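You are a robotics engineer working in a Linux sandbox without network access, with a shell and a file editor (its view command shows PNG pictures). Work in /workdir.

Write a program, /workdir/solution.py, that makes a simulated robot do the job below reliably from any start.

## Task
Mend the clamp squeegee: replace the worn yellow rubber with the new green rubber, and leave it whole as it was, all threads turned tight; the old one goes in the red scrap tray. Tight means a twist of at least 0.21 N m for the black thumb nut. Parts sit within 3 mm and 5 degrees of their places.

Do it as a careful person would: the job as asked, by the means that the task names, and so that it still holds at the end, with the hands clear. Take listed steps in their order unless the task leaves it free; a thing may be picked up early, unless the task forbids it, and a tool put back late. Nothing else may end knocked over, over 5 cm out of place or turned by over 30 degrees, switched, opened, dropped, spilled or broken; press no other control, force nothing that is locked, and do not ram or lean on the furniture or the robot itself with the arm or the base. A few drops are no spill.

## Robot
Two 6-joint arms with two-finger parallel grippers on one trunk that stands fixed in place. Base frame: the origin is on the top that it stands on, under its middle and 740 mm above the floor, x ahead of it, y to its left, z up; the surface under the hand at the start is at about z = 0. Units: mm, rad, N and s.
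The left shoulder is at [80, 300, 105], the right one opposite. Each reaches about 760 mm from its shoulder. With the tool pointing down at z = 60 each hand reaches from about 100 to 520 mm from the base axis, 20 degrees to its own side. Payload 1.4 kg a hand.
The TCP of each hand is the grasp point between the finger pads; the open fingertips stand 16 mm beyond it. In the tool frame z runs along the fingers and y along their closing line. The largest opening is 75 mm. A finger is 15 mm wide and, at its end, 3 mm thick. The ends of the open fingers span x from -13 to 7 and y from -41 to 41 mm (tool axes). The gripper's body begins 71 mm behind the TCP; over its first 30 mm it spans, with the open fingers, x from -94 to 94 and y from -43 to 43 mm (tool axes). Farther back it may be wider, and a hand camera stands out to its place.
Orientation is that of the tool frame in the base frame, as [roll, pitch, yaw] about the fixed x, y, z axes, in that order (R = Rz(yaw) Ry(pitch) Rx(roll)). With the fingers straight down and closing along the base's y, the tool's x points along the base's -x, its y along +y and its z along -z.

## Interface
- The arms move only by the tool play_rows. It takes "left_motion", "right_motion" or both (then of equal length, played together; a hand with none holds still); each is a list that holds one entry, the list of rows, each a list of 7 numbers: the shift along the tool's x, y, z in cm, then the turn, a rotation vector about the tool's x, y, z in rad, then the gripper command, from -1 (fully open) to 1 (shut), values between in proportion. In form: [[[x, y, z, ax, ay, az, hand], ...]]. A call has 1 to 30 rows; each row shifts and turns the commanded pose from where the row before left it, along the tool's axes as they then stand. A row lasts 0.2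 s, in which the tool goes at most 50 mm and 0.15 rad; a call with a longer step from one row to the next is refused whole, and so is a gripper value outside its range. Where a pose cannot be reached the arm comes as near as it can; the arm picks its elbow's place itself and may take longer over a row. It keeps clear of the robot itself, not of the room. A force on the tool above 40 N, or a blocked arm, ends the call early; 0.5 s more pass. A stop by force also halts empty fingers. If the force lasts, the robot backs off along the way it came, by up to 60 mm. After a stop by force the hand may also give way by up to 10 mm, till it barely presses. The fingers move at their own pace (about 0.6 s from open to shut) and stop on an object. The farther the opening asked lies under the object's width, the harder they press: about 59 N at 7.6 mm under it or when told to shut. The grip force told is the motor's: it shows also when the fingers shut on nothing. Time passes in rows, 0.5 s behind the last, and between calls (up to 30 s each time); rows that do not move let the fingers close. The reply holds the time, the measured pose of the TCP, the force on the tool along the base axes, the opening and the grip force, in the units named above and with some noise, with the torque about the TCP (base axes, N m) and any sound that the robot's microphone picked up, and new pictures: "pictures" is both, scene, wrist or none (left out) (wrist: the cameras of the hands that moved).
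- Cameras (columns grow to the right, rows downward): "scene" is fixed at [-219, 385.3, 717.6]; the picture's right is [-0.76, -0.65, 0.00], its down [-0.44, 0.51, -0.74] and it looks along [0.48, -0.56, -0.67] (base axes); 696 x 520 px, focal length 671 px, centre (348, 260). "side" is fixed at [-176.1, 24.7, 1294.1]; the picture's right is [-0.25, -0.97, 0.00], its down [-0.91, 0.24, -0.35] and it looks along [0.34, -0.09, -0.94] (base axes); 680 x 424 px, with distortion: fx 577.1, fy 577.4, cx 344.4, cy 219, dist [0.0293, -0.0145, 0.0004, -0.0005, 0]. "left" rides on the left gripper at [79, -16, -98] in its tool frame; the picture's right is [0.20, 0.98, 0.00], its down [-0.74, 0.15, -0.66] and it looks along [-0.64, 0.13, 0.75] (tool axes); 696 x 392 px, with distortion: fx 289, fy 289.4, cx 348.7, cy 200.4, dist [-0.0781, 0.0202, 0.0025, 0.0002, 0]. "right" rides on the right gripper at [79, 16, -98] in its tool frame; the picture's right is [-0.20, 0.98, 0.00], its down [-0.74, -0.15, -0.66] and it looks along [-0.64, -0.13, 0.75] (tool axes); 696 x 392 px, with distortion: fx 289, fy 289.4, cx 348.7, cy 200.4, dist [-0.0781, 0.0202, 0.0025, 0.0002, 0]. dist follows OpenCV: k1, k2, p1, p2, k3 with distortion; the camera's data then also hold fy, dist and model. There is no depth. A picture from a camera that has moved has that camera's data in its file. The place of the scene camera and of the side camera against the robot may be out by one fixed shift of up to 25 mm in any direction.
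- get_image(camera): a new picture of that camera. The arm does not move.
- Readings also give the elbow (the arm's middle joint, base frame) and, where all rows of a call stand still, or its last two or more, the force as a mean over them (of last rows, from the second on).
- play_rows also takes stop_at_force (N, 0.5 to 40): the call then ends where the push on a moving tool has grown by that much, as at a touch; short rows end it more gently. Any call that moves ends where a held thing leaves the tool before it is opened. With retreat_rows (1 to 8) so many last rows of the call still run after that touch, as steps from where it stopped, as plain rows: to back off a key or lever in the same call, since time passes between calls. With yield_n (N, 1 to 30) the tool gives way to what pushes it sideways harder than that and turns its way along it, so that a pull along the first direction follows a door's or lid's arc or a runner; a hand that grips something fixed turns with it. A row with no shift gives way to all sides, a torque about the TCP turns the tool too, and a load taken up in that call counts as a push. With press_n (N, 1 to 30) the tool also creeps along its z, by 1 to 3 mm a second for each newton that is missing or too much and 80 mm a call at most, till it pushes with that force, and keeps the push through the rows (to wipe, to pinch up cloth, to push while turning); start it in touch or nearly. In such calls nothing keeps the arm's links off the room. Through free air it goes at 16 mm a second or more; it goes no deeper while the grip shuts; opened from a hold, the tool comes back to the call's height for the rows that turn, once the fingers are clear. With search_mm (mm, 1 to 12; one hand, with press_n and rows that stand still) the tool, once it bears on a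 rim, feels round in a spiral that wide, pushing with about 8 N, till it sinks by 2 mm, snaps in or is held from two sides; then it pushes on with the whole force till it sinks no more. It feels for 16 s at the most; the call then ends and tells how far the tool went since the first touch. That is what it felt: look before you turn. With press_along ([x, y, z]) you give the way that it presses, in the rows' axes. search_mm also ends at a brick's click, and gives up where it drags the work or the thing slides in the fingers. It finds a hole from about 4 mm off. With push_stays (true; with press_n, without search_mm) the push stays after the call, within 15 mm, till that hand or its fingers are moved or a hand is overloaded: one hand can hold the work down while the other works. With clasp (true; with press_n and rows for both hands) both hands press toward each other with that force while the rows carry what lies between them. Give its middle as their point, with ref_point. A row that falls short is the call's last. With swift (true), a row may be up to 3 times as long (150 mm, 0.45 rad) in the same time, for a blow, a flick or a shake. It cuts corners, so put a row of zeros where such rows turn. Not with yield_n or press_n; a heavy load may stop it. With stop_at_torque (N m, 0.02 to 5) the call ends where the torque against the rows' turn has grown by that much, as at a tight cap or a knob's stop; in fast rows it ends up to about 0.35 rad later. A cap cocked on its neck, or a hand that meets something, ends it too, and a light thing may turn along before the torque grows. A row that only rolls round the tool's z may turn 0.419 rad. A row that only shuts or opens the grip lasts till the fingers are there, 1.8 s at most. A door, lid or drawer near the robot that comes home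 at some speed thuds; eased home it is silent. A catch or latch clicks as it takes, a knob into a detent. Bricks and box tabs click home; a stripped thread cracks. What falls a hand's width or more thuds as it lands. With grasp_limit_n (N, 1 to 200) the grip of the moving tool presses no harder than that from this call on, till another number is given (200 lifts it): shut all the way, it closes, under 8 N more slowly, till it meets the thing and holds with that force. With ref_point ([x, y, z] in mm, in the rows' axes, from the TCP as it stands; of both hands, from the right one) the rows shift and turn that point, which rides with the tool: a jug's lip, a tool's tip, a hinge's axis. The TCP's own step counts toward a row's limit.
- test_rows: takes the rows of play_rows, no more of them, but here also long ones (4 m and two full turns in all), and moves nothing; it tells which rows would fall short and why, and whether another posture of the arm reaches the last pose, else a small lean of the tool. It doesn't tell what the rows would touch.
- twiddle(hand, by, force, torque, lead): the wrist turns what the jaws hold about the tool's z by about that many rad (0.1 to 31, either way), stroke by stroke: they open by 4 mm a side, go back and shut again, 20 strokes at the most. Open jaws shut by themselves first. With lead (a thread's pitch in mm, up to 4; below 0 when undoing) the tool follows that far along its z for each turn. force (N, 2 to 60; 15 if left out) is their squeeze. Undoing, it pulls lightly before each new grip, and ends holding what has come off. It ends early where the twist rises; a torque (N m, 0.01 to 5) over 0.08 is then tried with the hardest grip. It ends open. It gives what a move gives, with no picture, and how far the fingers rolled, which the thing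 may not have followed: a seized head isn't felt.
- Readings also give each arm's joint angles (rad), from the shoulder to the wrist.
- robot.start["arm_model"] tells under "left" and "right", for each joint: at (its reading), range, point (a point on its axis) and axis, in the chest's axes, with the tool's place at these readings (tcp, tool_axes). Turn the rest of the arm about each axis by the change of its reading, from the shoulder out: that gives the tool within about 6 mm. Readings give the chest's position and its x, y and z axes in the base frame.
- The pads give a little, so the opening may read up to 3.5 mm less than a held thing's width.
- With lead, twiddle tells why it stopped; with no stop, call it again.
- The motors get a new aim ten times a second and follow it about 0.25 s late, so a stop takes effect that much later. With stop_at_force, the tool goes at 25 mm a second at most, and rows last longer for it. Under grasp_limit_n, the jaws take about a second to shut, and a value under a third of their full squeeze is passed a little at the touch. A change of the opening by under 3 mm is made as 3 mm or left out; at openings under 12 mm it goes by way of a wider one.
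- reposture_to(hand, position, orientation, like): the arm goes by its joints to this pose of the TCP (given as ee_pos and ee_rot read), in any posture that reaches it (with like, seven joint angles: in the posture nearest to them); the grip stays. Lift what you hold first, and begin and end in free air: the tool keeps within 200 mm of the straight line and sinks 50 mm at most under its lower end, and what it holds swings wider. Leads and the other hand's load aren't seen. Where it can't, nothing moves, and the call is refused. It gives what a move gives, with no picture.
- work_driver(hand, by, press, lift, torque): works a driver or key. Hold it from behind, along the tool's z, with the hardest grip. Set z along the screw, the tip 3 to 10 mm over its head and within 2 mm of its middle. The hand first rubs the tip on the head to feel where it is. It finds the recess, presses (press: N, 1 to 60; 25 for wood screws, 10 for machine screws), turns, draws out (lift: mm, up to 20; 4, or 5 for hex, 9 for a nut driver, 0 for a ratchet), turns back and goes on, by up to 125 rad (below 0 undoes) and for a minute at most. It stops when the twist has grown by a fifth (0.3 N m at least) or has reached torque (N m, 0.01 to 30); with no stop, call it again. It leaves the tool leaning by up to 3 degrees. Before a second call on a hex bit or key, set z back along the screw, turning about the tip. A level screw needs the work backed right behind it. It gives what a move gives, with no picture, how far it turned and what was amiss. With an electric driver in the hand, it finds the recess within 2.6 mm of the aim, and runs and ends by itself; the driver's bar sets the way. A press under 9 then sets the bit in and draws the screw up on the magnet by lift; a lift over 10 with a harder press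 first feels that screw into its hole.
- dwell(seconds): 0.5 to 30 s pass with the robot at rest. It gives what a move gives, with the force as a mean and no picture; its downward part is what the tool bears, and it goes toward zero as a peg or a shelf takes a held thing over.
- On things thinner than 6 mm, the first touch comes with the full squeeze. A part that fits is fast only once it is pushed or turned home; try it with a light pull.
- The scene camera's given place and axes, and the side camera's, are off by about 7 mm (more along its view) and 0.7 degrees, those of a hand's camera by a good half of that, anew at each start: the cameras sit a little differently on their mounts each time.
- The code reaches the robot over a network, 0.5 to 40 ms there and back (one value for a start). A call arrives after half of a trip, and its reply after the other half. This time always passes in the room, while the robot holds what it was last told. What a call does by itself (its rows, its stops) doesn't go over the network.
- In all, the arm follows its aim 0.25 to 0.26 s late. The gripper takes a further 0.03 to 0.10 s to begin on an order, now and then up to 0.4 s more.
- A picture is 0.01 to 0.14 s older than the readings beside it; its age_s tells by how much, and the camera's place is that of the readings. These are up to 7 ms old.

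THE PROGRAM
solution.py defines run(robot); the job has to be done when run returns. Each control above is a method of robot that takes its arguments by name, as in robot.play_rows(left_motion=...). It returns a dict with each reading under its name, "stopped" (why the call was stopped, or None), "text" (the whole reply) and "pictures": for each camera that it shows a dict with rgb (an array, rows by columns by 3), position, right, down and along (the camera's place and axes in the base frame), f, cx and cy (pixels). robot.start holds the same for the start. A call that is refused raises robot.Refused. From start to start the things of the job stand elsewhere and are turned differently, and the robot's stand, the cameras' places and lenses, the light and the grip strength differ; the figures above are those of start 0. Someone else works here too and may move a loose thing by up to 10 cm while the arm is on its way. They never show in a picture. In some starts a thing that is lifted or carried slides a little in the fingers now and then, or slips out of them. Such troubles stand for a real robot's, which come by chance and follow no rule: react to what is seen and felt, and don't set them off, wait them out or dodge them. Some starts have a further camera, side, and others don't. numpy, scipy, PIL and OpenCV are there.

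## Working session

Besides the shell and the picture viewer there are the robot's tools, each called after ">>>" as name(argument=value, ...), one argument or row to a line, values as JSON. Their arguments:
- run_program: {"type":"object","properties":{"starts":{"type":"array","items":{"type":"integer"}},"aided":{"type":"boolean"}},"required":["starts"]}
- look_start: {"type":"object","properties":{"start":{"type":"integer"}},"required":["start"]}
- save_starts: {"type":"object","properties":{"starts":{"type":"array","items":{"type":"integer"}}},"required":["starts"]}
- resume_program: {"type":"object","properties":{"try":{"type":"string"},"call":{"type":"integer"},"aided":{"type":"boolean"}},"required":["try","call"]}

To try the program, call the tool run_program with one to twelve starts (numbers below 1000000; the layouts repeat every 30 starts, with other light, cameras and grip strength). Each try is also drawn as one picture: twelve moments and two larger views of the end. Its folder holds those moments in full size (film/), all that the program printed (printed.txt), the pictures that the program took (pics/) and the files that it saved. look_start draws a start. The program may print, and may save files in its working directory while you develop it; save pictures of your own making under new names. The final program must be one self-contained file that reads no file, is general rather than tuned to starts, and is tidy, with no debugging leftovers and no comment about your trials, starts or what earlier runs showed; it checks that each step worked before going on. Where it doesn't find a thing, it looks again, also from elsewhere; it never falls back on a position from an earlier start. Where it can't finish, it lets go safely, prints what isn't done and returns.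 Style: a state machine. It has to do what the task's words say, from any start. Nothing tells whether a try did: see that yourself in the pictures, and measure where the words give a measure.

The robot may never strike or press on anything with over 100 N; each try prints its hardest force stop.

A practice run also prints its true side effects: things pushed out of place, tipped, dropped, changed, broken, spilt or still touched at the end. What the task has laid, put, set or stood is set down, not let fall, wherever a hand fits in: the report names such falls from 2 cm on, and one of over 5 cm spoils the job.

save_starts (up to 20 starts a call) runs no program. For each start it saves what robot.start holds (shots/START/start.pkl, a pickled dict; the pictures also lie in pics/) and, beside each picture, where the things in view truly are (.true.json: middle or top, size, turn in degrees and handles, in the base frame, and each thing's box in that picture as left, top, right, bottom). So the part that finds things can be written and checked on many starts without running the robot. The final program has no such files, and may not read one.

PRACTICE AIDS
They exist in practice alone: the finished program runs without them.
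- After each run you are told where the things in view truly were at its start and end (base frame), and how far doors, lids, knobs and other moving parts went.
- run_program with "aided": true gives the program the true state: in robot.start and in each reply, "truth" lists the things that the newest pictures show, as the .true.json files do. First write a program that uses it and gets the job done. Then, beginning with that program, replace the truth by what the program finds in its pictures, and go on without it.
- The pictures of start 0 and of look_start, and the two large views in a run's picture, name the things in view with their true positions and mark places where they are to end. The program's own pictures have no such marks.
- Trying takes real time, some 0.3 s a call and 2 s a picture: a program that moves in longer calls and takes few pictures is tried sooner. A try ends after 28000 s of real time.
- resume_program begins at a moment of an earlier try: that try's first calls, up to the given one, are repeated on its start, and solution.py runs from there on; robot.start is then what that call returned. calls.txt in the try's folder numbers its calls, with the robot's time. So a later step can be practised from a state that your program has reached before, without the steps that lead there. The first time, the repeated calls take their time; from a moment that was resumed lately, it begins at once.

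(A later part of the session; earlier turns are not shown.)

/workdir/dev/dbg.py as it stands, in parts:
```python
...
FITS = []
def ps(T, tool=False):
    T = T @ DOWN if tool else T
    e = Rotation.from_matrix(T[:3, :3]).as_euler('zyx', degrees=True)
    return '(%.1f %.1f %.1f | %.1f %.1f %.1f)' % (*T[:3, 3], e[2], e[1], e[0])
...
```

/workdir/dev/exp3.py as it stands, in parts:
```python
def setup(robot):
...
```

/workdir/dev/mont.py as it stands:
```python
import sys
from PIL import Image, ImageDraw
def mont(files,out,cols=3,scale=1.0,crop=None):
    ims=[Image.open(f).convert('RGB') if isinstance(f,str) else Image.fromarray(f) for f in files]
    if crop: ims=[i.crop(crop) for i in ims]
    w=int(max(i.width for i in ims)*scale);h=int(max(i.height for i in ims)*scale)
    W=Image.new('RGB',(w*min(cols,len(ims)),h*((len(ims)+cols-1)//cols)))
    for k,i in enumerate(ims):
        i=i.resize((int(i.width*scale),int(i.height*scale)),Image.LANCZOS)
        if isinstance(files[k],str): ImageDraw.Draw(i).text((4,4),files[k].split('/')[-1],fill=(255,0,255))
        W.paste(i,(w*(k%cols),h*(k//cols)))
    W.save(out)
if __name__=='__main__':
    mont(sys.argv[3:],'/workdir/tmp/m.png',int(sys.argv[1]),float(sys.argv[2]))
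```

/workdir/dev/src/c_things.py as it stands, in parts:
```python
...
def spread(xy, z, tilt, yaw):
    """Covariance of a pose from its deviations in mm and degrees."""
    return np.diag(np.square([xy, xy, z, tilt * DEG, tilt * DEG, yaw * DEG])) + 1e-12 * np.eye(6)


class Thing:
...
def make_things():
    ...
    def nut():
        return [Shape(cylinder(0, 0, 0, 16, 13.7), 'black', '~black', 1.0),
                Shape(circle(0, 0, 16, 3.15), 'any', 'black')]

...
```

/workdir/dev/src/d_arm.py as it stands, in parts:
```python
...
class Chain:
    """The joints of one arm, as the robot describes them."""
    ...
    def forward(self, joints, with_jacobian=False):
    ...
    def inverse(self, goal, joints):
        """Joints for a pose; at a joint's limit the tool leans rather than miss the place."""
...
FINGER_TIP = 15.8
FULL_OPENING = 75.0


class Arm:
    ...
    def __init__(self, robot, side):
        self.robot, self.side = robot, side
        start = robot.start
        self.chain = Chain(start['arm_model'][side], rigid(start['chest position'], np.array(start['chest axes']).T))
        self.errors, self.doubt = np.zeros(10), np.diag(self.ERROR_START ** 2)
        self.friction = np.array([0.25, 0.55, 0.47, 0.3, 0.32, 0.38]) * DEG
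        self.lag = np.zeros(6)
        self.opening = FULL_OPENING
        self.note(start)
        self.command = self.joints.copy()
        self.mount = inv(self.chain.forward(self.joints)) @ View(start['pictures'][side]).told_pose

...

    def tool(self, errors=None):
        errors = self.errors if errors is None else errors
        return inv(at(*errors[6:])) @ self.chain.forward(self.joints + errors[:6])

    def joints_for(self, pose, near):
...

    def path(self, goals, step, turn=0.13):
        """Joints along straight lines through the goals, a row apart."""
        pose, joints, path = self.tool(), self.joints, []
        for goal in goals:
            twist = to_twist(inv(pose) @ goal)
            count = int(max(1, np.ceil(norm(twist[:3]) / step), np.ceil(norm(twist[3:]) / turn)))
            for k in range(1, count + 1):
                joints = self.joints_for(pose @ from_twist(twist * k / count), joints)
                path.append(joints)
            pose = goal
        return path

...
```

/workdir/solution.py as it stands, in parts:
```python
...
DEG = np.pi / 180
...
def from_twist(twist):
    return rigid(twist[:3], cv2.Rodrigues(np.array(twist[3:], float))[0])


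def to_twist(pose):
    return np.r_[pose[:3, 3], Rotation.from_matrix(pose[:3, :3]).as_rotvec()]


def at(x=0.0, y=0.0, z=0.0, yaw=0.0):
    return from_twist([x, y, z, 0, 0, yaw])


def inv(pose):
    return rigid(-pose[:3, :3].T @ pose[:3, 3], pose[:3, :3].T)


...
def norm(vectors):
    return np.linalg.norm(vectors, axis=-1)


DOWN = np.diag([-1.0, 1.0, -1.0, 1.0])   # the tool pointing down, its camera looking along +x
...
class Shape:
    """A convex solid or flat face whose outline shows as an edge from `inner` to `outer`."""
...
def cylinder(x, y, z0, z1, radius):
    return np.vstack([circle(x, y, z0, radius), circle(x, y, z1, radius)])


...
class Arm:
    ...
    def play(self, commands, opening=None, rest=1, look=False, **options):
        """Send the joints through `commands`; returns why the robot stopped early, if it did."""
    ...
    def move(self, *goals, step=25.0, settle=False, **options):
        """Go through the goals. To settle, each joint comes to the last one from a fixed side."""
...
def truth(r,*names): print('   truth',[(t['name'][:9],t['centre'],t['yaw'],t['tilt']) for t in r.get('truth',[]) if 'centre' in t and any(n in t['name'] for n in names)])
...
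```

>>> run_program(
  starts=[0],
  aided=true,
)

```text
start 0: the program ran to its end; ended at 272 s after 24 calls; force stops 0; side effects: none; picture: runs/004_start0/film.png
truly, at the start (base frame, mm): new green rubber middle [296.0, 210.0, 22.0], turned -2.0 degrees; clamp bar middle [306.0, -115.0, 32.0], turned -92.0 degrees; black thumb nut middle [308.0, -55.0, 46.0], turned -92.0 degrees; black thumb nut middle [304.0, -175.0, 46.0], turned -92.0 degrees; worn yellow rubber middle [296.0, -115.0, 21.0], turned -92.0 degrees; red scrap tray top [277.0, -384.0, 13.0], turned -2.0 degrees; red scrap tray middle [277.0, -384.0, 20.0], turned -2.0 degrees; squeegee handle middle [343.0, -116.0, 28.0], turned -92.0 degrees; squeegee board middle [286.0, -115.0, 9.0], turned -92.0 degrees; squeegee leaflet middle [543.0, -64.0, 133.0], turned -91.0 degrees
truly, at the end (base frame, mm): new green rubber middle [296.0, 210.0, 22.0], turned -2.0 degrees; clamp bar middle [305.0, -116.0, 32.0], turned -92.0 degrees; black thumb nut middle [307.0, -56.0, 46.0], turned -92.0 degrees; black thumb nut middle [333.0, -197.0, 31.0], turned -148.0 degrees; worn yellow rubber middle [295.0, -116.0, 21.0], turned -92.0 degrees; red scrap tray top [278.0, -385.0, 13.0], turned -2.0 degrees; squeegee handle middle [343.0, -117.0, 28.0], turned -92.0 degrees; squeegee board middle [286.0, -115.0, 9.0], turned -92.0 degrees; red scrap tray middle [278.0, -385.0, 20.0], turned -2.0 degrees; squeegee leaflet middle [543.0, -64.0, 133.0], turned -91.0 degrees
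 'strokes': 4}
   TEXT []
   truth [('clamp bar', [306.0, -115.0, 32.0], -92.0, 0), ('black thu', [308.0, -55.0, 46.0], -92.0, 0), ('black thu', [304.0, -175.0, 47.0], -56.0, 0)]
['stopped', 'text', 'taken', 'truth', 'pictures']
12 tw 67.3 (0.4 -59.7 55.5 | -0.0 0.7 38.7) [ 0.4  1.4 -0.3] 42.0 board:1.00 handle:0.68 tray:0.42 old:0.91 new:0.86 bar:0.73 nut0:0.57 nut1:0.98
(-0.1 -60.0 39.1 | -0.0 -0.0 -0.0)
    {'stopped': None, 'time_s': 135.5, 'right_ee_pos': [302.7, -176.9, 58.9], 'right_ee_rot': [3.102, 0.01, -1.035], 'right_ft_force': [-0.8, 0.6, -1.1], 'right_mean force': [-0.22, -0.2, 0.08], 'right_moment': [0.01, 0.0, 0.02], 'right_grip_width': 42.0, 'right_grasp_force': 0.0, 'fingers rolled': -14.137, 'strokes': 6}
   TEXT []
   truth [('clamp bar', [306.0, -116.0, 32.0], -92.0, 0), ('black thu', [308.0, -56.0, 46.0], -92.0, 0), ('black thu', [304.0, -176.0, 49.0], 25.0, 0)]
['stopped', 'text', 'taken', 'truth', 'pictures']
13 tw 135.5 (-0.5 -59.3 58.3 | -0.2 2.0 124.7) [-0.8  0.6 -1.1] 42.0 board:0.98 handle:0.65 old:0.90 bar:0.84 nut0:0.72
(-0.3 -59.8 41.3 | -0.1 -0.2 -0.0)
    {'stopped': None, 'time_s': 204.8, 'right_ee_pos': [303.7, -178.5, 60.4], 'right_ee_rot': [3.087, 0.028, -0.915], 'right_ft_force': [-0.2, -0.1, -0.7], 'right_mean force': [-0.25, 0.02, 0.15], 'right_moment': [0.0, 0.0, -0.02], 'right_grip_width': 41.6, 'right_grasp_force': 0.0, 'fingers rolled': -12.741, 'strokes': 5}
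   TEXT []
   truth [('clamp bar', [306.0, -116.0, 32.0], -92.0, 0), ('black thu', [308.0, -56.0, 46.0], -92.0, 0), ('black thu', [304.0, -176.0, 51.0], 26.0, 0)]
['stopped', 'text', 'taken', 'truth', 'pictures']
14 tw 204.8 (0.8 -60.5 59.7 | -0.1 3.3 131.6) [-0.2 -0.1 -0.7] 41.6 board:0.95 handle:0.72 old:0.71 new:0.75 bar:0.83 nut0:0.76
(-0.3 -59.6 42.9 | -0.1 -0.2 -0.0)
    {'stopped': None, 'time_s': 271.6, 'right_ee_pos': [308.6, -175.7, 67.9], 'right_ee_rot': [3.079, 0.023, -0.969], 'right_ft_force': [-0.5, -0.3, -0.7], 'right_mean force': [-0.37, -0.39, 0.01], 'right_moment': [0.02, 0.02, -0.02], 'right_grip_width': 41.3, 'right_grasp_force': 0.1, 'fingers rolled': -12.566, 'strokes': 5}
   TEXT []
   truth [('clamp bar', [305.0, -116.0, 32.0], -92.0, 0), ('black thu', [307.0, -56.0, 46.0], -92.0, 0), ('black thu', [333.0, -197.0, 31.0], -148.0, 90)]
['stopped', 'text', 'taken', 'truth', 'pictures']
15 tw 271.6 (6.1 -57.6 67.1 | -0.4 3.7 128.6) [-0.5 -0.3 -0.7] 41.3 board:0.97 handle:0.50 old:0.83 bar:0.92 nut0:0.04
(-0.2 -59.5 43.2 | -0.2 -0.2 -0.0)
```

```bash
cd /workdir/runs/004_start0 && head -14 printed.txt && cd fit && python3 /workdir/dev/mont.py 2 0.8 011.jpg 013.jpg 014.jpg 015.jpg
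```

```text
mount 0.8947368421052632
0  2.8 (-45.6 0.7 123.8 | 0.5 -0.5 31.7) [ 0.3 -0.1 -0.8] 74.9 board:1.00 handle:0.82 tray:0.91 old:0.91 new:0.97 bar:0.95 nut0:0.72 nut1:0.93
1  5.2 (-22.4 -59.9 94.9 | 0.1 0.4 70.4) [ 0.4  0.8 -0.5] 74.9 board:1.00 handle:0.94 old:0.90 bar:0.90 nut0:1.00 nut1:1.00
2 0 0 9.2 (1.5 -61.2 78.8 | -0.2 -0.0 -0.4) [ 0.  -0.2  0.2] 50.0 board:0.52 handle:0.78 tray:0.93 old:0.94 bar:0.93 nut0:0.75 nut1:0.97
3 0 0 11.0 (0.2 -60.2 81.0 | 0.2 -0.2 0.1) [ 0.  -0.6 -0.1] 50.0 board:0.55 handle:0.83 tray:0.93 old:0.94 bar:0.91 nut0:0.69 nut1:1.00
4 0 0 12.8 (-0.1 -59.0 80.3 | 0.2 0.0 -0.1) [-1.3 -0.6 -0.1] 50.0 board:0.54 handle:0.79 tray:0.93 old:0.95 bar:0.91 nut0:0.61 nut1:1.00
5 0 0 14.7 (-0.2 -59.6 79.1 | -0.1 0.0 0.1) [ 0.9 -0.4  0. ] 50.0 board:0.53 handle:0.83 tray:0.92 old:0.94 bar:0.90 nut0:0.73 nut1:1.00
6 1 0 16.5 (0.0 -60.3 79.9 | -0.2 -0.1 0.3) [0.1 0.2 1.6] 50.0 board:0.56 handle:0.79 tray:0.91 old:0.95 bar:0.88 nut0:0.62 nut1:1.00
7 1 0 18.3 (2.5 -60.6 80.6 | -0.0 0.2 -0.2) [ 0.4 -0.4  1.1] 50.0 board:0.54 handle:0.82 tray:0.92 old:0.96 bar:0.90 nut0:0.78 nut1:0.72
8 1 -1 20.1 (1.0 -61.1 78.8 | 0.2 -0.0 -0.3) [ 0.5 -0.3  0. ] 50.0 board:0.53 handle:0.82 tray:0.91 old:0.95 bar:0.89 nut0:0.70 nut1:0.98
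9 0 0 21.9 (0.2 -59.5 82.2 | -0.0 -0.1 0.1) [ 0.2 -0.2  0. ] 50.0 board:0.55 handle:0.85 tray:0.94 old:0.94 bar:0.89 nut0:0.75 nut1:1.00
10 down 23.8 (-0.6 -60.0 57.0 | 0.0 0.0 -0.1) [-0.1  0.1 -0.2] 50.0 board:1.00 handle:0.52 tray:0.73 old:0.93 bar:0.82 nut0:0.57 nut1:0.95
11 down 25.6 (0.8 -59.7 57.0 | 0.2 0.0 0.2) [-0.1  0.1 -0.7] 50.0 board:0.96 handle:0.55 tray:0.80 old:0.93 bar:0.79 nut0:0.62 nut1:0.98
    {'stopped': None, 'time_s': 67.3, 'right_ee_pos': [304.4, -174.9, 56.4], 'right_ee_rot': [3.136, -0.023, -2.538], 'right_ft_force': [0.4, 1.4, -0.3], 'right_mean force': [-0.22, 0.03, 0.05], 'right_moment': [0.01, -0.02, 0.03], 'right_grip_width': 42.0, 'right_grasp_force': 0.0, 'fingers rolled': -6.999, 'strokes': 4}
```

View /workdir/tmp/m.png

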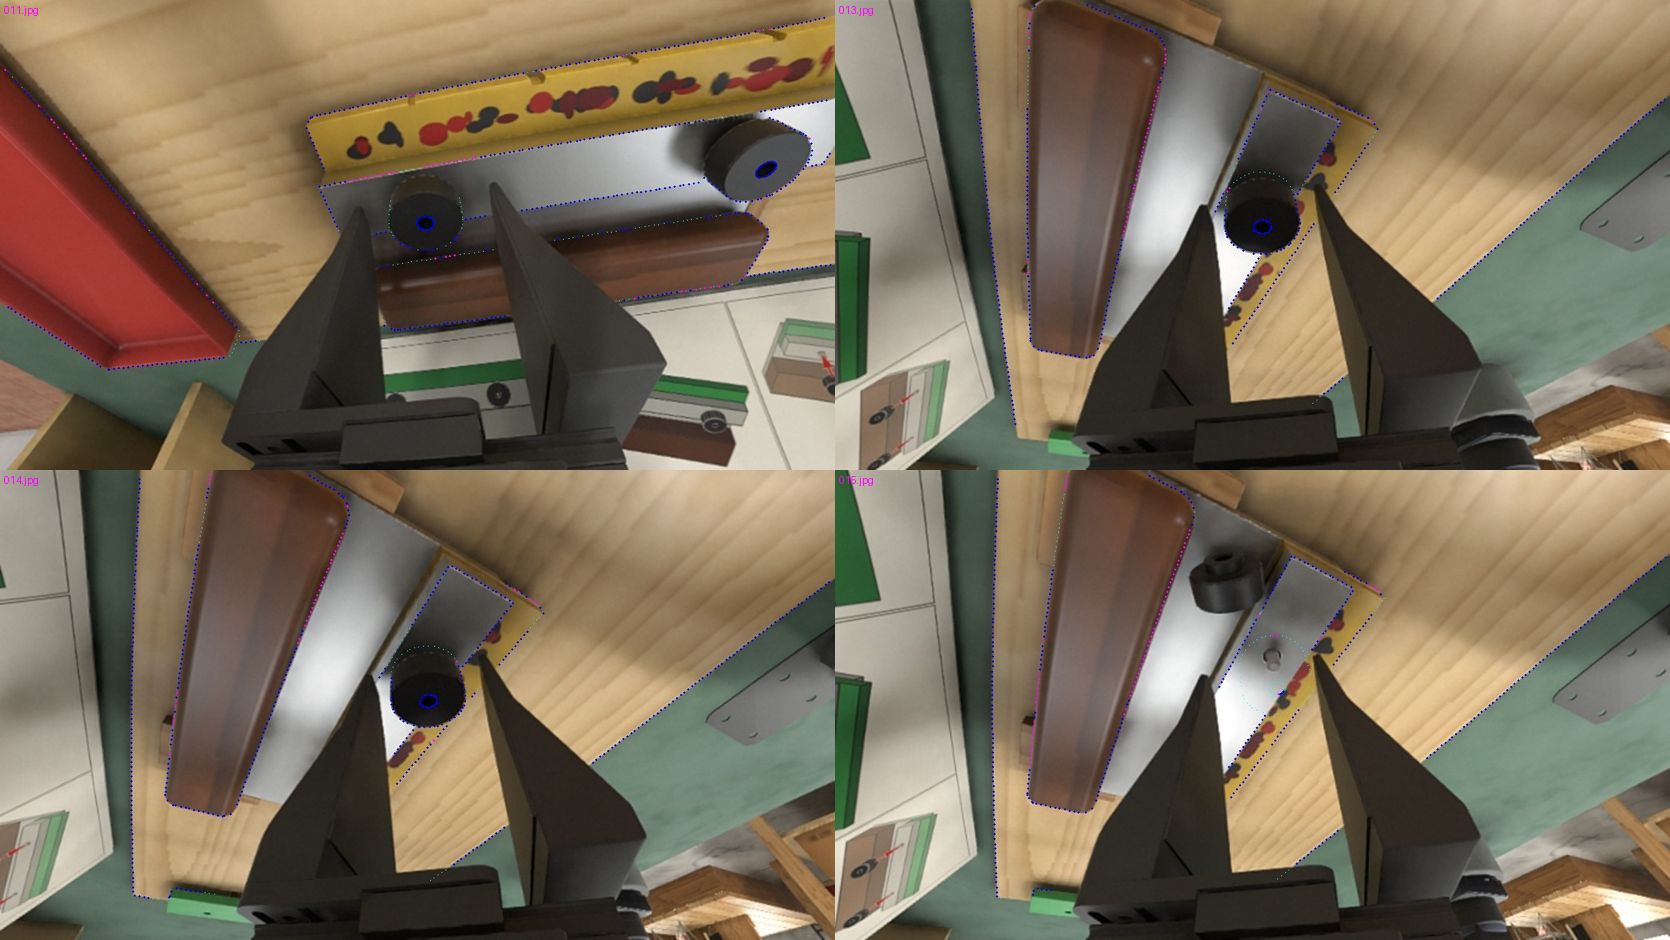

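```bash
cd /workdir/dev && sed -n '1,/^def extra/p' exp3.py > expbase.py && cat > exp4.py <<'E'
def run(robot):
    sc,R,look=setup(robot)
    R.move(at(0,0,85,90*DEG)@DOWN)
    q0=R.command.copy(); out={}
    def rec(k): out.setdefault(k,[]).append(np.r_[(R.command-q0)/DEG,(R.joints-q0)/DEG,(np.array(R.reply['right_joint angles'])[R.chain.used]-q0)/DEG])
    for k in list(range(1,15))+list(range(13,-11,-1)):
        R.play([q0+k*.1*DEG]); rec('creep')
    rng=np.random.default_rng(0); f=R.friction
    def start():
        t=q0+rng.uniform(-.5,.5,6)*DEG
        return t,[t+rng.uniform(-1,1,6)*DEG]
    for k in range(7):
        t,c=start(); R.play(c+[t+a*f for a in (-2,-2,-1,0,.5,1)]); rec('ramp')
    for k in range(7):
        t,c=start(); R.play(c+[t+a*f for a in (-2,-2,-1,-.2,*np.linspace(0,1,9))]); rec('slowramp')
    for k in range(7):
        t,c=start(); R.play(c+[t+a*f*(-1)**i for i,a in enumerate(np.linspace(3,0,16))]); rec('dither1')
    for k in range(7):
        t,c=start(); R.play(c+[t+a*f*(-1)**(i//2) for i,a in enumerate(np.linspace(2,.6,20))]+[t]); rec('dither2')
    pickle.dump(out,open('out.pkl','wb'))
E
cat src/[a-e]_*.py dbg.py expbase.py exp4.py > ../solution.py
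```

```text
(no output)
```

>>> run_program(
  starts=[0,11],
  aided=true,
)

```text
start 0: the program ran to its end; ended at 145 s after 68 calls; force stops 0; side effects: none; picture: runs/005_start0/film.png
truly, at the start (base frame, mm): new green rubber middle [296.0, 210.0, 22.0], turned -2.0 degrees; clamp bar middle [306.0, -115.0, 32.0], turned -92.0 degrees; black thumb nut middle [308.0, -55.0, 46.0], turned -92.0 degrees; black thumb nut middle [304.0, -175.0, 46.0], turned -92.0 degrees; worn yellow rubber middle [296.0, -115.0, 21.0], turned -92.0 degrees; red scrap tray top [277.0, -384.0, 13.0], turned -2.0 degrees; red scrap tray middle [277.0, -384.0, 20.0], turned -2.0 degrees; squeegee handle middle [343.0, -116.0, 28.0], turned -92.0 degrees; squeegee board middle [286.0, -115.0, 9.0], turned -92.0 degrees; squeegee leaflet middle [543.0, -64.0, 133.0], turned -91.0 degrees
truly, at the end (base frame, mm): new green rubber middle [296.0, 210.0, 22.0], turned -2.0 degrees; clamp bar middle [306.0, -115.0, 32.0], turned -92.0 degrees; black thumb nut middle [308.0, -55.0, 46.0], turned -92.0 degrees; black thumb nut middle [304.0, -175.0, 46.0], turned -92.0 degrees; worn yellow rubber middle [296.0, -115.0, 21.0], turned -92.0 degrees; red scrap tray top [277.0, -384.0, 13.0], turned -2.0 degrees; squeegee board middle [286.0, -115.0, 9.0], turned -92.0 degrees; squeegee handle middle [343.0, -116.0, 28.0], turned -92.0 degrees; squeegee leaflet middle [543.0, -64.0, 133.0], turned -91.0 degrees; red scrap tray middle [277.0, -384.0, 20.0], turned -2.0 degrees
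mount 0.8947368421052632
0  2.8 (-45.6 0.7 123.8 | 0.5 -0.5 31.7) [ 0.3 -0.1 -0.8] 74.9 board:1.00 handle:0.82 tray:0.91 old:0.91 new:0.97 bar:0.95 nut0:0.72 nut1:0.93

start 11: the program ran to its end; ended at 145 s after 68 calls; force stops 0; side effects: none; picture: runs/005_start11/film.png
truly, at the start (base frame, mm): new green rubber middle [311.0, 245.0, 22.0], turned 6.0 degrees; clamp bar middle [366.0, -76.0, 32.0], turned -84.0 degrees; black thumb nut middle [359.0, -16.0, 46.0], turned -84.0 degrees; black thumb nut middle [372.0, -136.0, 46.0], turned -84.0 degrees; worn yellow rubber middle [356.0, -77.0, 21.0], turned -84.0 degrees; red scrap tray top [374.0, -347.0, 13.0], turned 6.0 degrees; red scrap tray middle [374.0, -347.0, 20.0], turned 6.0 degrees; squeegee handle middle [403.0, -72.0, 28.0], turned -84.0 degrees; squeegee board middle [346.0, -78.0, 9.0], turned -84.0 degrees; squeegee leaflet middle [616.0, -77.0, 133.0], turned -87.0 degrees
truly, at the end (base frame, mm): new green rubber middle [311.0, 245.0, 22.0], turned 6.0 degrees; clamp bar middle [366.0, -76.0, 32.0], turned -84.0 degrees; black thumb nut middle [359.0, -16.0, 46.0], turned -84.0 degrees; black thumb nut middle [372.0, -136.0, 46.0], turned -84.0 degrees; worn yellow rubber middle [356.0, -77.0, 21.0], turned -84.0 degrees; red scrap tray top [374.0, -347.0, 13.0], turned 6.0 degrees; squeegee board middle [346.0, -78.0, 9.0], turned -84.0 degrees; squeegee handle middle [403.0, -72.0, 28.0], turned -84.0 degrees; squeegee leaflet middle [616.0, -77.0, 133.0], turned -87.0 degrees; red scrap tray middle [374.0, -347.0, 20.0], turned 6.0 degrees
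mount 0.8421052631578947
0  2.8 (-42.8 -12.1 125.3 | -1.7 3.8 31.9) [-1.5 -0.9  0. ] 75.0 board:0.98 handle:0.84 tray:0.87 old:0.93 new:0.99 bar:0.91 nut0:0.74 nut1:0.94
```

```bash
cd /workdir/runs && python3 - <<'E'
import pickle,numpy as np
np.set_printoptions(precision=2,suppress=True,linewidth=200)
for s in (0,11):
    o=pickle.load(open(f'005_start{s}/out.pkl','rb'))
    for k,v in o.items():
        v=np.array(v);lag=v[:,:6]-v[:,6:12]
        if k=='creep':
            if s==0:
                for r in v: print(r[:1],r[6:12],r[12:]-r[6:12])
        else: print(s,k,lag.mean(0),lag.std(0))
E
```

```text
[0.1] [-0.29 -0.55 -0.35  0.26 -0.16  0.34] [ 0.03 -0.    0.03 -0.03  0.05  0.  ]
[0.2] [-0.11 -0.31 -0.28  0.32  0.04  0.24] [ 0.02  0.04 -0.04 -0.03  0.02 -0.01]
[0.3] [-0.05 -0.33  0.13  0.29 -0.01  0.3 ] [-0.04  0.06 -0.05  0.    0.07 -0.08]
[0.4] [ 0.21 -0.    0.12  0.47  0.21  0.58] [-0.08  0.02 -0.04  0.05 -0.04 -0.01]
[0.5] [ 0.11 -0.08  0.39  0.31  0.1   0.48] [ 0.02  0.09 -0.08  0.1   0.08  0.09]
[0.6] [0.13 0.17 0.34 0.64 0.21 0.51] [ 0.    0.08 -0.03 -0.01  0.08  0.06]
[0.7] [0.3  0.35 0.35 0.74 0.31 0.68] [ 0.01  0.07 -0.04  0.07 -0.03 -0.06]
[0.8] [0.3  0.35 0.33 0.76 0.31 0.68] [ 0.01 -0.05 -0.02  0.05 -0.03 -0.06]
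[0.9] [0.28 0.5  0.32 1.02 0.3  0.68] [ 0.03  0.03 -0.02 -0.04  0.1  -0.06]
[1.] [0.28 0.66 0.32 1.22 0.34 0.69] [ 0.03 -0.07 -0.01 -0.02  0.07 -0.07]
[1.1] [0.79 0.91 0.29 1.31 0.91 1.11] [-0.08  0.02  0.01  0.01 -0.05  0.03]
[1.2] [0.87 0.95 0.48 1.37 1.02 1.21] [-0.05 -0.02 -0.   -0.05 -0.04 -0.07]
[1.3] [0.85 1.01 0.76 1.35 1.01 1.2 ] [-0.03 -0.02 -0.05  0.03 -0.03 -0.06]
[1.4] [0.86 1.22 0.8  1.5  1.   1.18] [-0.03 -0.   -0.09 -0.01 -0.02 -0.03]
[1.3] [0.87 1.2  0.82 1.55 1.04 1.2 ] [-0.05  0.02 -0.12  0.06 -0.06 -0.06]
[1.2] [0.8  1.21 0.74 1.42 1.   1.16] [-0.09  0.01 -0.03 -0.04  0.09 -0.02]
[1.1] [0.82 1.24 0.72 1.48 1.08 1.19] [-0.11 -0.03 -0.01  0.01  0.01 -0.05]
[1.] [0.76 1.29 0.67 1.28 0.97 1.12] [ 0.07 -0.07  0.04 -0.08  0.12  0.02]
[0.9] [0.74 1.23 0.72 1.21 1.05 1.21] [-0.03 -0.01 -0.01 -0.01  0.04 -0.07]
[0.8] [0.54 1.21 0.51 1.18 0.74 0.99] [ 0.05  0.01 -0.03  0.02  0.06 -0.02]
[0.7] [0.65 1.23 0.47 1.05 0.83 0.98] [-0.05 -0.01  0.01 -0.08  0.03  0.04]
[0.6] [0.52 1.24 0.34 1.08 0.6  0.85] [ 0.01 -0.02  0.08 -0.11 -0.03  0.01]
[0.5] [ 0.54  1.17 -0.01  0.89  0.66  0.73] [-0.01  0.05 -0.09  0.09  0.03  0.01]
[0.4] [ 0.36  1.15 -0.04  0.86  0.43  0.54] [-0.05 -0.04 -0.05  0.06  0.03  0.03]
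[0.3] [ 0.33  1.19 -0.25  0.95  0.44  0.5 ] [-0.02 -0.08  0.04 -0.03  0.02  0.07]
[0.2] [ 0.23  0.78 -0.14  0.48  0.33  0.38] [-0.03  0.04 -0.06  0.04 -0.05 -0.04]
[0.1] [ 0.15  0.75 -0.11  0.47  0.34  0.3 ] [-0.02  0.07 -0.1   0.05 -0.05 -0.08]
[0.] [-0.01  0.81 -0.35  0.57  0.18  0.13] [ 0.04  0.01 -0.03  0.06 -0.01  0.04]
[-0.1] [-0.15  0.65 -0.4   0.17  0.08 -0.02] [ 0.    0.05 -0.09  0.06 -0.02  0.07]
[-0.2] [-0.15  0.65 -0.4   0.17  0.08 -0.02] [ 0.    0.05 -0.09  0.06 -0.02  0.07]
[-0.3] [-0.16  0.36 -0.41 -0.02 -0.    0.08] [ 0.01 -0.06 -0.08  0.02  0.   -0.03]
[-0.4] [-0.28  0.36 -0.44  0.    0.   -0.04] [ 0.01  0.05 -0.05  0.11  0.   -0.02]
[-0.5] [-0.27  0.22 -0.4  -0.17 -0.12 -0.04] [ 0.    0.03 -0.09  0.06  0.   -0.03]
[-0.6] [-0.45  0.23 -0.83 -0.16 -0.27 -0.22] [-0.04  0.02 -0.06  0.05 -0.07 -0.01]
[-0.7] [-0.57  0.08 -0.82 -0.27 -0.51 -0.24] [ 0.02  0.05 -0.07  0.1   0.11  0.  ]
[-0.8] [-0.67  0.04 -1.12 -0.21 -0.47 -0.39] [ 0.    0.09 -0.06  0.04  0.07  0.04]
[-0.9] [-0.86 -0.13 -1.15 -0.41 -0.63 -0.52] [-0.03  0.03 -0.03  0.01  0.12 -0.06]
[-1.] [-0.88 -0.3  -1.35 -0.54 -0.7  -0.54] [-0.01  0.03 -0.06  0.03 -0.04 -0.04]
0 ramp [ 0.37  0.19  0.98 -0.13  0.28  0.18] [0.08 0.19 0.16 0.22 0.13 0.09]
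0 slowramp [ 0.26  0.16  0.92 -0.34  0.11  0.01] [0.06 0.2  0.13 0.11 0.08 0.17]
0 dither1 [ 0.1  -0.39  0.82 -0.64 -0.09 -0.36] [0.07 0.12 0.19 0.15 0.05 0.1 ]
0 dither2 [ 0.1  -0.13  0.57 -0.46 -0.01 -0.14] [0.1  0.17 0.23 0.1  0.09 0.11]
11 ramp [ 0.26  0.87  0.31 -0.29  0.46  0.27] [0.08 0.06 0.27 0.15 0.08 0.1 ]
11 slowramp [ 0.04  1.05 -0.04 -0.13  0.36  0.1 ] [0.08 0.18 0.22 0.18 0.13 0.11]
11 dither1 [-0.22  0.73 -0.32 -0.22  0.15 -0.19] [0.06 0.07 0.23 0.15 0.07 0.12]
11 dither2 [-0.22  0.62 -0.12 -0.19  0.08 -0.23] [0.09 0.08 0.14 0.12 0.07 0.07]
```

```bash
cd /workdir/dev && cat src/[a-e]_*.py dbg.py > core.py && python3 - <<'E'
from core import *
for s in (0,11):
    st=pickle.load(open(f'../shots/{s}/start.pkl','rb'));ch=Chain(st['arm_model']['right'],at(z=105))
    c={0:(306,-115,-2),11:(366,-76,6)}[s]
    q0=ch.inverse(at(c[0],c[1],85,(90+c[2])*DEG)@DOWN,ch.home)
    o=pickle.load(open(f'../runs/005_start{s}/out.pkl','rb'))
    for k,v in o.items():
        E=[];D=[]
        for r in v:
            A,B=ch.forward(q0+r[:6]*DEG),ch.forward(q0+r[6:12]*DEG)
            E.append(np.r_[B[:3,3]-A[:3,3],Rotation.from_matrix(B[:3,:3]@A[:3,:3].T).as_rotvec()/DEG]);D.append(A[:3,3]-ch.forward(q0)[:3,3])
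        E=np.array(E)
        if k=='creep':
            if s==0:
                for d,e in list(zip(D,E))[:30]: print(d,e)
        else:
            print(s,k,E.mean(0),E.std(0))
            if k=='dither1': print(E)
E
```

```text
[-0.89 -0.42 -0.77] [ 1.8   0.01  4.93  0.83 -0.51 -0.63]
[-1.78 -0.84 -1.53] [ 2.1   0.35  4.37  0.71 -0.53 -0.35]
[-2.66 -1.26 -2.29] [ 1.3  -0.1   3.57  0.78 -0.38 -0.36]
[-3.55 -1.69 -3.04] [ 0.99  0.45  2.98  0.56 -0.33 -0.37]
[-4.43 -2.12 -3.78] [ 1.59  0.28  2.91  0.9  -0.37 -0.37]
[-5.32 -2.56 -4.51] [ 1.68 -0.27  2.9   0.73 -0.2  -0.39]
[-6.2  -3.   -5.24] [ 1.76  0.28  2.8   0.74 -0.22 -0.4 ]
[-7.08 -3.44 -5.96] [ 2.64  0.72  3.62  1.02 -0.36 -0.4 ]
[-7.96 -3.88 -6.67] [ 2.73  0.37  3.79  1.03 -0.21 -0.42]
[-8.84 -4.33 -7.37] [ 3.01  0.12  3.86  1.03 -0.11 -0.44]
[-9.72 -4.78 -8.07] [ 2.88  1.29  3.84  0.68 -0.44 -0.33]
[-10.59  -5.24  -8.76] [ 2.76  1.06  3.8   0.69 -0.45 -0.35]
[-11.47  -5.7   -9.45] [ 2.75  0.53  3.14  0.75 -0.35 -0.37]
[-12.34  -6.16 -10.12] [ 2.93  0.4   2.78  0.76 -0.19 -0.35]
[-11.47  -5.7   -9.45] [ 1.86 -0.26  2.2   0.42 -0.05 -0.34]
[-10.59  -5.24  -8.76] [ 1.88 -0.32  1.64  0.3  -0.03 -0.38]
[-9.72 -4.78 -8.07] [ 0.91 -0.98  0.94 -0.09  0.12 -0.38]
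[-8.84 -4.33 -7.37] [ 0.84 -0.72 -0.03 -0.15  0.19 -0.36]
[-7.96 -3.88 -6.67] [ 0.16 -1.38 -0.63 -0.43  0.22 -0.47]
[-7.08 -3.44 -5.96] [ 0.28 -1.23 -0.71 -0.32  0.4  -0.45]
[-6.2  -3.   -5.24] [-0.21 -0.87 -1.41 -0.55  0.37 -0.33]
[-5.32 -2.56 -4.51] [-0.69 -1.01 -1.82 -0.6   0.62 -0.32]
[-4.43 -2.12 -3.78] [ 0.41  0.24 -1.08 -0.5   0.29 -0.18]
[-3.55 -1.69 -3.04] [ 0.04 -0.3  -1.71 -0.55  0.53 -0.18]
[-2.66 -1.26 -2.29] [-0.26 -0.44 -1.85 -0.77  0.62 -0.17]
[-1.78 -0.84 -1.53] [ 0.25  0.03 -1.33 -0.45  0.28 -0.15]
[-0.89 -0.42 -0.77] [-0.43 -0.8  -2.1  -0.73  0.43 -0.15]
[0. 0. 0.] [-0.42 -1.13 -2.25 -0.83  0.63 -0.14]
[0.89 0.41 0.78] [ 0.49 -0.55 -2.36 -0.61  0.41 -0.13]
[1.78 0.82 1.56] [-0.4  -0.96 -3.15 -0.89  0.56 -0.13]
0 ramp [ 3.92  1.93  4.57  0.92 -0.58 -0.19] [0.46 0.38 0.46 0.21 0.22 0.07]
0 slowramp [ 2.86  1.2   4.34  0.57 -0.46 -0.25] [0.55 0.72 1.01 0.2  0.2  0.14]
0 dither1 [ 1.04  0.17  1.58 -0.21  0.09 -0.46] [0.46 0.2  0.67 0.09 0.1  0.09]
[[ 0.75  0.04  1.17 -0.23  0.15 -0.31]
 [ 0.38  0.49  1.2  -0.39  0.26 -0.42]
 [ 1.    0.04  2.19 -0.18 -0.08 -0.56]
 [ 1.25  0.23  2.02 -0.07 -0.02 -0.36]
 [ 1.19 -0.05  1.5  -0.16  0.14 -0.49]
 [ 1.96  0.41  2.54 -0.16  0.1  -0.53]
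 [ 0.79  0.03  0.44 -0.27  0.08 -0.53]]
0 dither2 [ 0.78  0.04  1.76 -0.03  0.01 -0.24] [0.61 0.6  0.69 0.1  0.12 0.1 ]
11 ramp [ 0.67 -0.04  6.4   0.93 -0.35  0.  ] [0.84 0.88 1.03 0.22 0.16 0.13]
11 slowramp [-0.67  0.38  6.16  0.86 -0.41  0.06] [0.89 0.46 1.11 0.26 0.15 0.13]
11 dither1 [-2.86  0.09  3.27  0.24 -0.04  0.03] [0.48 0.48 0.99 0.12 0.1  0.1 ]
[[-3.39  0.04  1.4   0.13  0.07  0.01]
 [-3.18 -0.65  2.19  0.12  0.02 -0.1 ]
 [-2.37  0.07  3.67  0.26 -0.2   0.13]
 [-2.77  0.84  4.29  0.41 -0.17  0.18]
 [-1.98  0.34  4.03  0.41  0.01  0.1 ]
 [-3.3  -0.43  3.35  0.13  0.04 -0.09]
 [-3.02  0.45  3.94  0.22 -0.05 -0.04]]
11 dither2 [-2.01  0.57  3.45  0.27 -0.19 -0.01] [0.64 0.44 0.5  0.07 0.12 0.09]
```

```bash
cd /workdir/dev && python3 - <<'E'
s=open('src/d_arm.py').read()
i=s.index('    def path(self, goals')
s=s[:i]+'''    def route(self, goals, step, turn):
        """Commands along straight lines through the goals, ahead by what friction holds back."""
        pose, commands = self.tool(joints=self.plan), []
        for goal in goals:
            twist = to_twist(inv(pose) @ goal)
            count = int(max(1, np.ceil(norm(twist[:3]) / step), np.ceil(norm(twist[3:]) / turn)))
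            for k in range(1, count + 1):
                joints = self.joints_for(pose @ from_twist(twist * k / count), self.plan)
                self.lag = np.clip(self.lag + 3 * (joints - self.plan), -self.friction, self.friction)
                self.plan = joints
                commands.append(joints + self.lag)
            pose = goal
        return commands

    def resync(self, share=1.0):
        """In free air, learn from where the joints came to rest where the command stands."""
        self.plan = self.plan + share * (self.joints - self.plan)
        self.command = self.plan + self.lag

    def move(self, *goals, step=25.0, turn=0.11, settle=False, free=True, **options):
        """Go through the goals. To settle, a fading shiver then frees the joints of their friction."""
        commands = self.route(goals, step, turn)
        if settle:
            commands += [self.plan + (-1) ** k * size * self.friction * SHIVER
                         for k, size in enumerate(np.linspace(2.6, 0, 10))]
            self.lag = np.zeros(6)
        stopped = self.play(commands, **options)
        if stopped:
            self.lag = np.zeros(6)
        if free or stopped:
            self.resync()
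        return stopped


'''
s=s.replace('''    def tool(self, errors=None):
        errors = self.errors if errors is None else errors
        return inv(at(*errors[6:])) @ self.chain.forward(self.joints + errors[:6])''','''    def tool(self, errors=None, joints=None):
        errors = self.errors if errors is None else errors
        joints = self.joints if joints is None else joints
        return inv(at(*errors[6:])) @ self.chain.forward(joints + errors[:6])''')
s=s.replace("self.command = self.joints.copy()","self.command = self.plan = self.joints")
s=s.replace("FULL_OPENING = 75.0","FULL_OPENING = 75.0\nSHIVER = np.array([1, 1, -1, 1, 1, 1])")
open('src/d_arm.py','w').write(s)
s=open('src/c_things.py').read()
s=s.replace("Shape(cylinder(0, 0, 0, 16, 13.7)","Shape(cylinder(0, 0, 4, 16, 13.7)")
open('src/c_things.py','w').write(s)
E
cat >> expbase.py <<'E'
def st(R,tag=''):
    r=R.reply; print('  ',tag,r['time_s'],ps(R.tool(),1),'plan',ps(R.tool(joints=R.plan),1),r.get(R.side+'_mean force',R.force),r[R.side+'_moment'],R.width,r[R.side+'_grasp_force'],r['stopped'] or '',r.get('sound',''))
E
cat > exp5.py <<'E'
def run(robot):
    sc,R,look=setup(robot); th=sc.things
    R.move(at(-20,-60,95,70*DEG)@DOWN,look=True); look(w=(16,8,4,2.5))
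    y=-60; nut=th['nut0']; az=30*DEG; H=1.65
    R.move(at(0,y,80,az)@DOWN,look=True,settle=True,opening=46); look()
    R.move(at(0,y,57,az)@DOWN,look=True,step=6,settle=True); look(tag='down')
    z=57; 
    for k in range(18):
        R.move(at(0,y,z,az-H)@DOWN,turn=.36,swift=True)
        if k<3: st(R,'back')
        R.play([],opening=0,grasp_limit_n=40 if k==0 else 15)
        if k<3: st(R,'shut')
        z+=2*H/2/np.pi
        if k==0:
            for a in (.04,.08,.12,.16,.2,.3): R.move(at(0,y,z,az-H+a)@DOWN,free=False); st(R,'loosen')
        R.move(at(0,y,z,az+H)@DOWN,turn=.3,swift=True,free=False); st(R,f'turn{k}')
        if k==2:
            for d in (3,6,9,12,0,-3,-6,-9,-12,0): R.move(at(0,y,z+d,az+H)@DOWN,free=False,rest=3); st(R,f'pull{d}')
        if k>=9:
            R.move(at(0,y,z+6,az+H)@DOWN,free=False,rest=3,look=True); st(R,'pull')
            nut.pose=at(0,y,z-19); nut.doubt=spread(.5,2,0,0); look(); print(ps(nut.pose),ps(th['bar'].pose))
            if R.tool()[2,3]>z+3.5: break
            R.move(at(0,y,z,az+H)@DOWN,free=False)
        R.play([],opening=44)
    R.move(at(0,y,z+15,az+H)@DOWN,look=True); st(R,'up'); truth(R.reply,'nut','bar')
    pickle.dump(FITS,open('fits.pkl','wb'))
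E
cat src/[a-e]_*.py dbg.py expbase.py exp5.py > ../solution.py
```

```text
(no output)
```

>>> run_program(
  starts=[0],
  aided=true,
)

```text
start 0: the program crashed; ended at 26 s after 15 calls; force stops 0; side effects: none; picture: runs/006_start0/film.png
truly, at the start (base frame, mm): new green rubber middle [296.0, 210.0, 22.0], turned -2.0 degrees; clamp bar middle [306.0, -115.0, 32.0], turned -92.0 degrees; black thumb nut middle [308.0, -55.0, 46.0], turned -92.0 degrees; black thumb nut middle [304.0, -175.0, 46.0], turned -92.0 degrees; worn yellow rubber middle [296.0, -115.0, 21.0], turned -92.0 degrees; red scrap tray top [277.0, -384.0, 13.0], turned -2.0 degrees; red scrap tray middle [277.0, -384.0, 20.0], turned -2.0 degrees; squeegee handle middle [343.0, -116.0, 28.0], turned -92.0 degrees; squeegee board middle [286.0, -115.0, 9.0], turned -92.0 degrees; squeegee leaflet middle [543.0, -64.0, 133.0], turned -91.0 degrees
truly, at the end (base frame, mm): new green rubber middle [296.0, 210.0, 22.0], turned -2.0 degrees; clamp bar middle [306.0, -115.0, 32.0], turned -92.0 degrees; black thumb nut middle [308.0, -55.0, 46.0], turned -92.0 degrees; black thumb nut middle [304.0, -175.0, 46.0], turned 97.0 degrees; worn yellow rubber middle [296.0, -115.0, 21.0], turned -92.0 degrees; red scrap tray top [277.0, -384.0, 13.0], turned -2.0 degrees; squeegee board middle [286.0, -115.0, 9.0], turned -92.0 degrees; squeegee handle middle [344.0, -116.0, 28.0], turned -92.0 degrees; red scrap tray middle [277.0, -384.0, 20.0], turned -2.0 degrees; squeegee leaflet middle [543.0, -64.0, 133.0], turned -91.0 degrees
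:0.94 bar:0.89 nut0:0.84 nut1:0.89
2  9.5 (0.6 -60.3 80.1 | 0.2 -0.0 29.8) [0. 0. 0.] 45.8 board:0.97 handle:0.78 tray:0.88 old:0.97 new:1.00 bar:0.96 nut0:0.72 nut1:0.43
3 down 13.2 (0.4 -60.5 56.5 | -0.1 0.1 29.6) [-0.2 -0.4 -0.5] 45.8 board:0.94 handle:0.64 tray:0.78 old:0.96 new:0.94 bar:0.84 nut0:0.56 nut1:0.83
   back 15.0 (0.1 -60.5 57.3 | 0.2 0.0 -64.6) plan (0.1 -60.5 57.3 | 0.2 0.0 -64.6) [-0.9 -0.1 -0.3] [-0.02, -0.01, -0.02] 45.8 0.0  
   shut 16.5 (0.1 -60.9 57.3 | 0.1 0.1 -64.8) plan (0.1 -60.5 57.3 | 0.2 0.0 -64.6) [0.25, 0.1, 0.26] [0.01, -0.1, -0.03] 26.9 35.3  
   loosen 17.4 (-0.4 -59.8 57.1 | -0.3 0.2 -62.7) plan (-0.0 -60.0 57.5 | 0.0 -0.0 -62.2) [ 0.2 -0.9  0.1] [0.02, -0.04, -0.05] 26.9 35.1  
   loosen 18.3 (-0.2 -59.8 57.1 | -0.3 0.2 -60.5) plan (-0.0 -60.0 57.5 | 0.0 -0.0 -60.0) [-0.6 -1.1  1.5] [0.03, 0.05, -0.1] 26.9 35.0  
   loosen 19.2 (-0.4 -59.6 57.1 | -0.2 0.4 -57.9) plan (-0.0 -60.0 57.5 | 0.0 -0.0 -57.7) [-1.8  0.7 -0.2] [0.02, -0.04, -0.11] 26.9 35.3  
   loosen 20.2 (-0.4 -59.7 57.1 | -0.3 0.2 -55.9) plan (-0.0 -60.0 57.5 | 0.0 -0.0 -55.4) [-0.4  0.1  0.2] [-0.09, 0.02, -0.03] 26.9 35.2  
   loosen 21.1 (-0.4 -59.6 57.1 | -0.3 0.3 -53.2) plan (-0.0 -60.0 57.5 | 0.0 -0.0 -53.1) [-2.  -0.1  0.9] [-0.01, -0.03, -0.1] 26.9 35.2  
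   loosen 22.0 (-0.4 -59.6 57.1 | -0.4 0.3 -47.4) plan (0.0 -60.0 57.5 | 0.0 0.0 -47.3) [-1.2 -0.7  0.2] [0.11, -0.11, -0.05] 26.9 35.6  
   turn0 24.7 (-0.1 -59.8 58.6 | -0.3 -0.4 124.6) plan (-0.0 -60.0 57.5 | -0.0 -0.0 124.5) [0.  1.1 1.6] [-0.1, 0.04, -0.06] 26.9 35.3  
Traceback (most recent call last):
  File "solution.py", line 607, in run
    R.move(at(0,y,z,az-H)@DOWN,turn=.36,swift=True)
    ~~~~~~^^^^^^^^^^^^^^^^^^^^^^^^^^^^^^^^^^^^^^^^^
  File "solution.py", line 462, in move
    stopped = self.play(commands, **options)
  File "solution.py", line 432, in play
    if self.note(self.robot.play_rows(**motion, pictures=pictures, **options))['stopped']:
                 ~~~~~~~~~~~~~~~~~~~~^^^^^^^^^^^^^^^^^^^^^^^^^^^^^^^^^^^^^^^^
Refused: row 8 steps farther than a row can; nothing moved
```

```bash
cd /workdir/runs && cut -c1-175 006_start0/printed.txt | head -52
```

```text
mount 0.8771929824561403
0  2.8 (-46.7 -0.0 123.3 | 0.4 -0.4 31.8) [ 0.3 -0.2 -0.9] 74.9 board:1.00 handle:0.80 tray:0.88 old:0.95 new:0.99 bar:0.93 nut0:0.64 nut1:0.82
1  5.2 (-21.1 -59.4 95.4 | -0.2 -0.0 70.6) [ 0.3  0.8 -0.4] 74.9 board:0.99 handle:0.94 old:0.94 bar:0.89 nut0:0.84 nut1:0.89
2  9.5 (0.6 -60.3 80.1 | 0.2 -0.0 29.8) [0. 0. 0.] 45.8 board:0.97 handle:0.78 tray:0.88 old:0.97 new:1.00 bar:0.96 nut0:0.72 nut1:0.43
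3 down 13.2 (0.4 -60.5 56.5 | -0.1 0.1 29.6) [-0.2 -0.4 -0.5] 45.8 board:0.94 handle:0.64 tray:0.78 old:0.96 new:0.94 bar:0.84 nut0:0.56 nut1:0.83
   back 15.0 (0.1 -60.5 57.3 | 0.2 0.0 -64.6) plan (0.1 -60.5 57.3 | 0.2 0.0 -64.6) [-0.9 -0.1 -0.3] [-0.02, -0.01, -0.02] 45.8 0.0  
   shut 16.5 (0.1 -60.9 57.3 | 0.1 0.1 -64.8) plan (0.1 -60.5 57.3 | 0.2 0.0 -64.6) [0.25, 0.1, 0.26] [0.01, -0.1, -0.03] 26.9 35.3  
   loosen 17.4 (-0.4 -59.8 57.1 | -0.3 0.2 -62.7) plan (-0.0 -60.0 57.5 | 0.0 -0.0 -62.2) [ 0.2 -0.9  0.1] [0.02, -0.04, -0.05] 26.9 35.1  
   loosen 18.3 (-0.2 -59.8 57.1 | -0.3 0.2 -60.5) plan (-0.0 -60.0 57.5 | 0.0 -0.0 -60.0) [-0.6 -1.1  1.5] [0.03, 0.05, -0.1] 26.9 35.0  
   loosen 19.2 (-0.4 -59.6 57.1 | -0.2 0.4 -57.9) plan (-0.0 -60.0 57.5 | 0.0 -0.0 -57.7) [-1.8  0.7 -0.2] [0.02, -0.04, -0.11] 26.9 35.3  
   loosen 20.2 (-0.4 -59.7 57.1 | -0.3 0.2 -55.9) plan (-0.0 -60.0 57.5 | 0.0 -0.0 -55.4) [-0.4  0.1  0.2] [-0.09, 0.02, -0.03] 26.9 35.2  
   loosen 21.1 (-0.4 -59.6 57.1 | -0.3 0.3 -53.2) plan (-0.0 -60.0 57.5 | 0.0 -0.0 -53.1) [-2.  -0.1  0.9] [-0.01, -0.03, -0.1] 26.9 35.2  
   loosen 22.0 (-0.4 -59.6 57.1 | -0.4 0.3 -47.4) plan (0.0 -60.0 57.5 | 0.0 0.0 -47.3) [-1.2 -0.7  0.2] [0.11, -0.11, -0.05] 26.9 35.6  
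   turn0 24.7 (-0.1 -59.8 58.6 | -0.3 -0.4 124.6) plan (-0.0 -60.0 57.5 | -0.0 -0.0 124.5) [0.  1.1 1.6] [-0.1, 0.04, -0.06] 26.9 35.3  
Traceback (most recent call last):
  File "solution.py", line 607, in run
    R.move(at(0,y,z,az-H)@DOWN,turn=.36,swift=True)
    ~~~~~~^^^^^^^^^^^^^^^^^^^^^^^^^^^^^^^^^^^^^^^^^
  File "solution.py", line 462, in move
    stopped = self.play(commands, **options)
  File "solution.py", line 432, in play
    if self.note(self.robot.play_rows(**motion, pictures=pictures, **options))['stopped']:
                 ~~~~~~~~~~~~~~~~~~~~^^^^^^^^^^^^^^^^^^^^^^^^^^^^^^^^^^^^^^^^
Refused: row 8 steps farther than a row can; nothing moved
```

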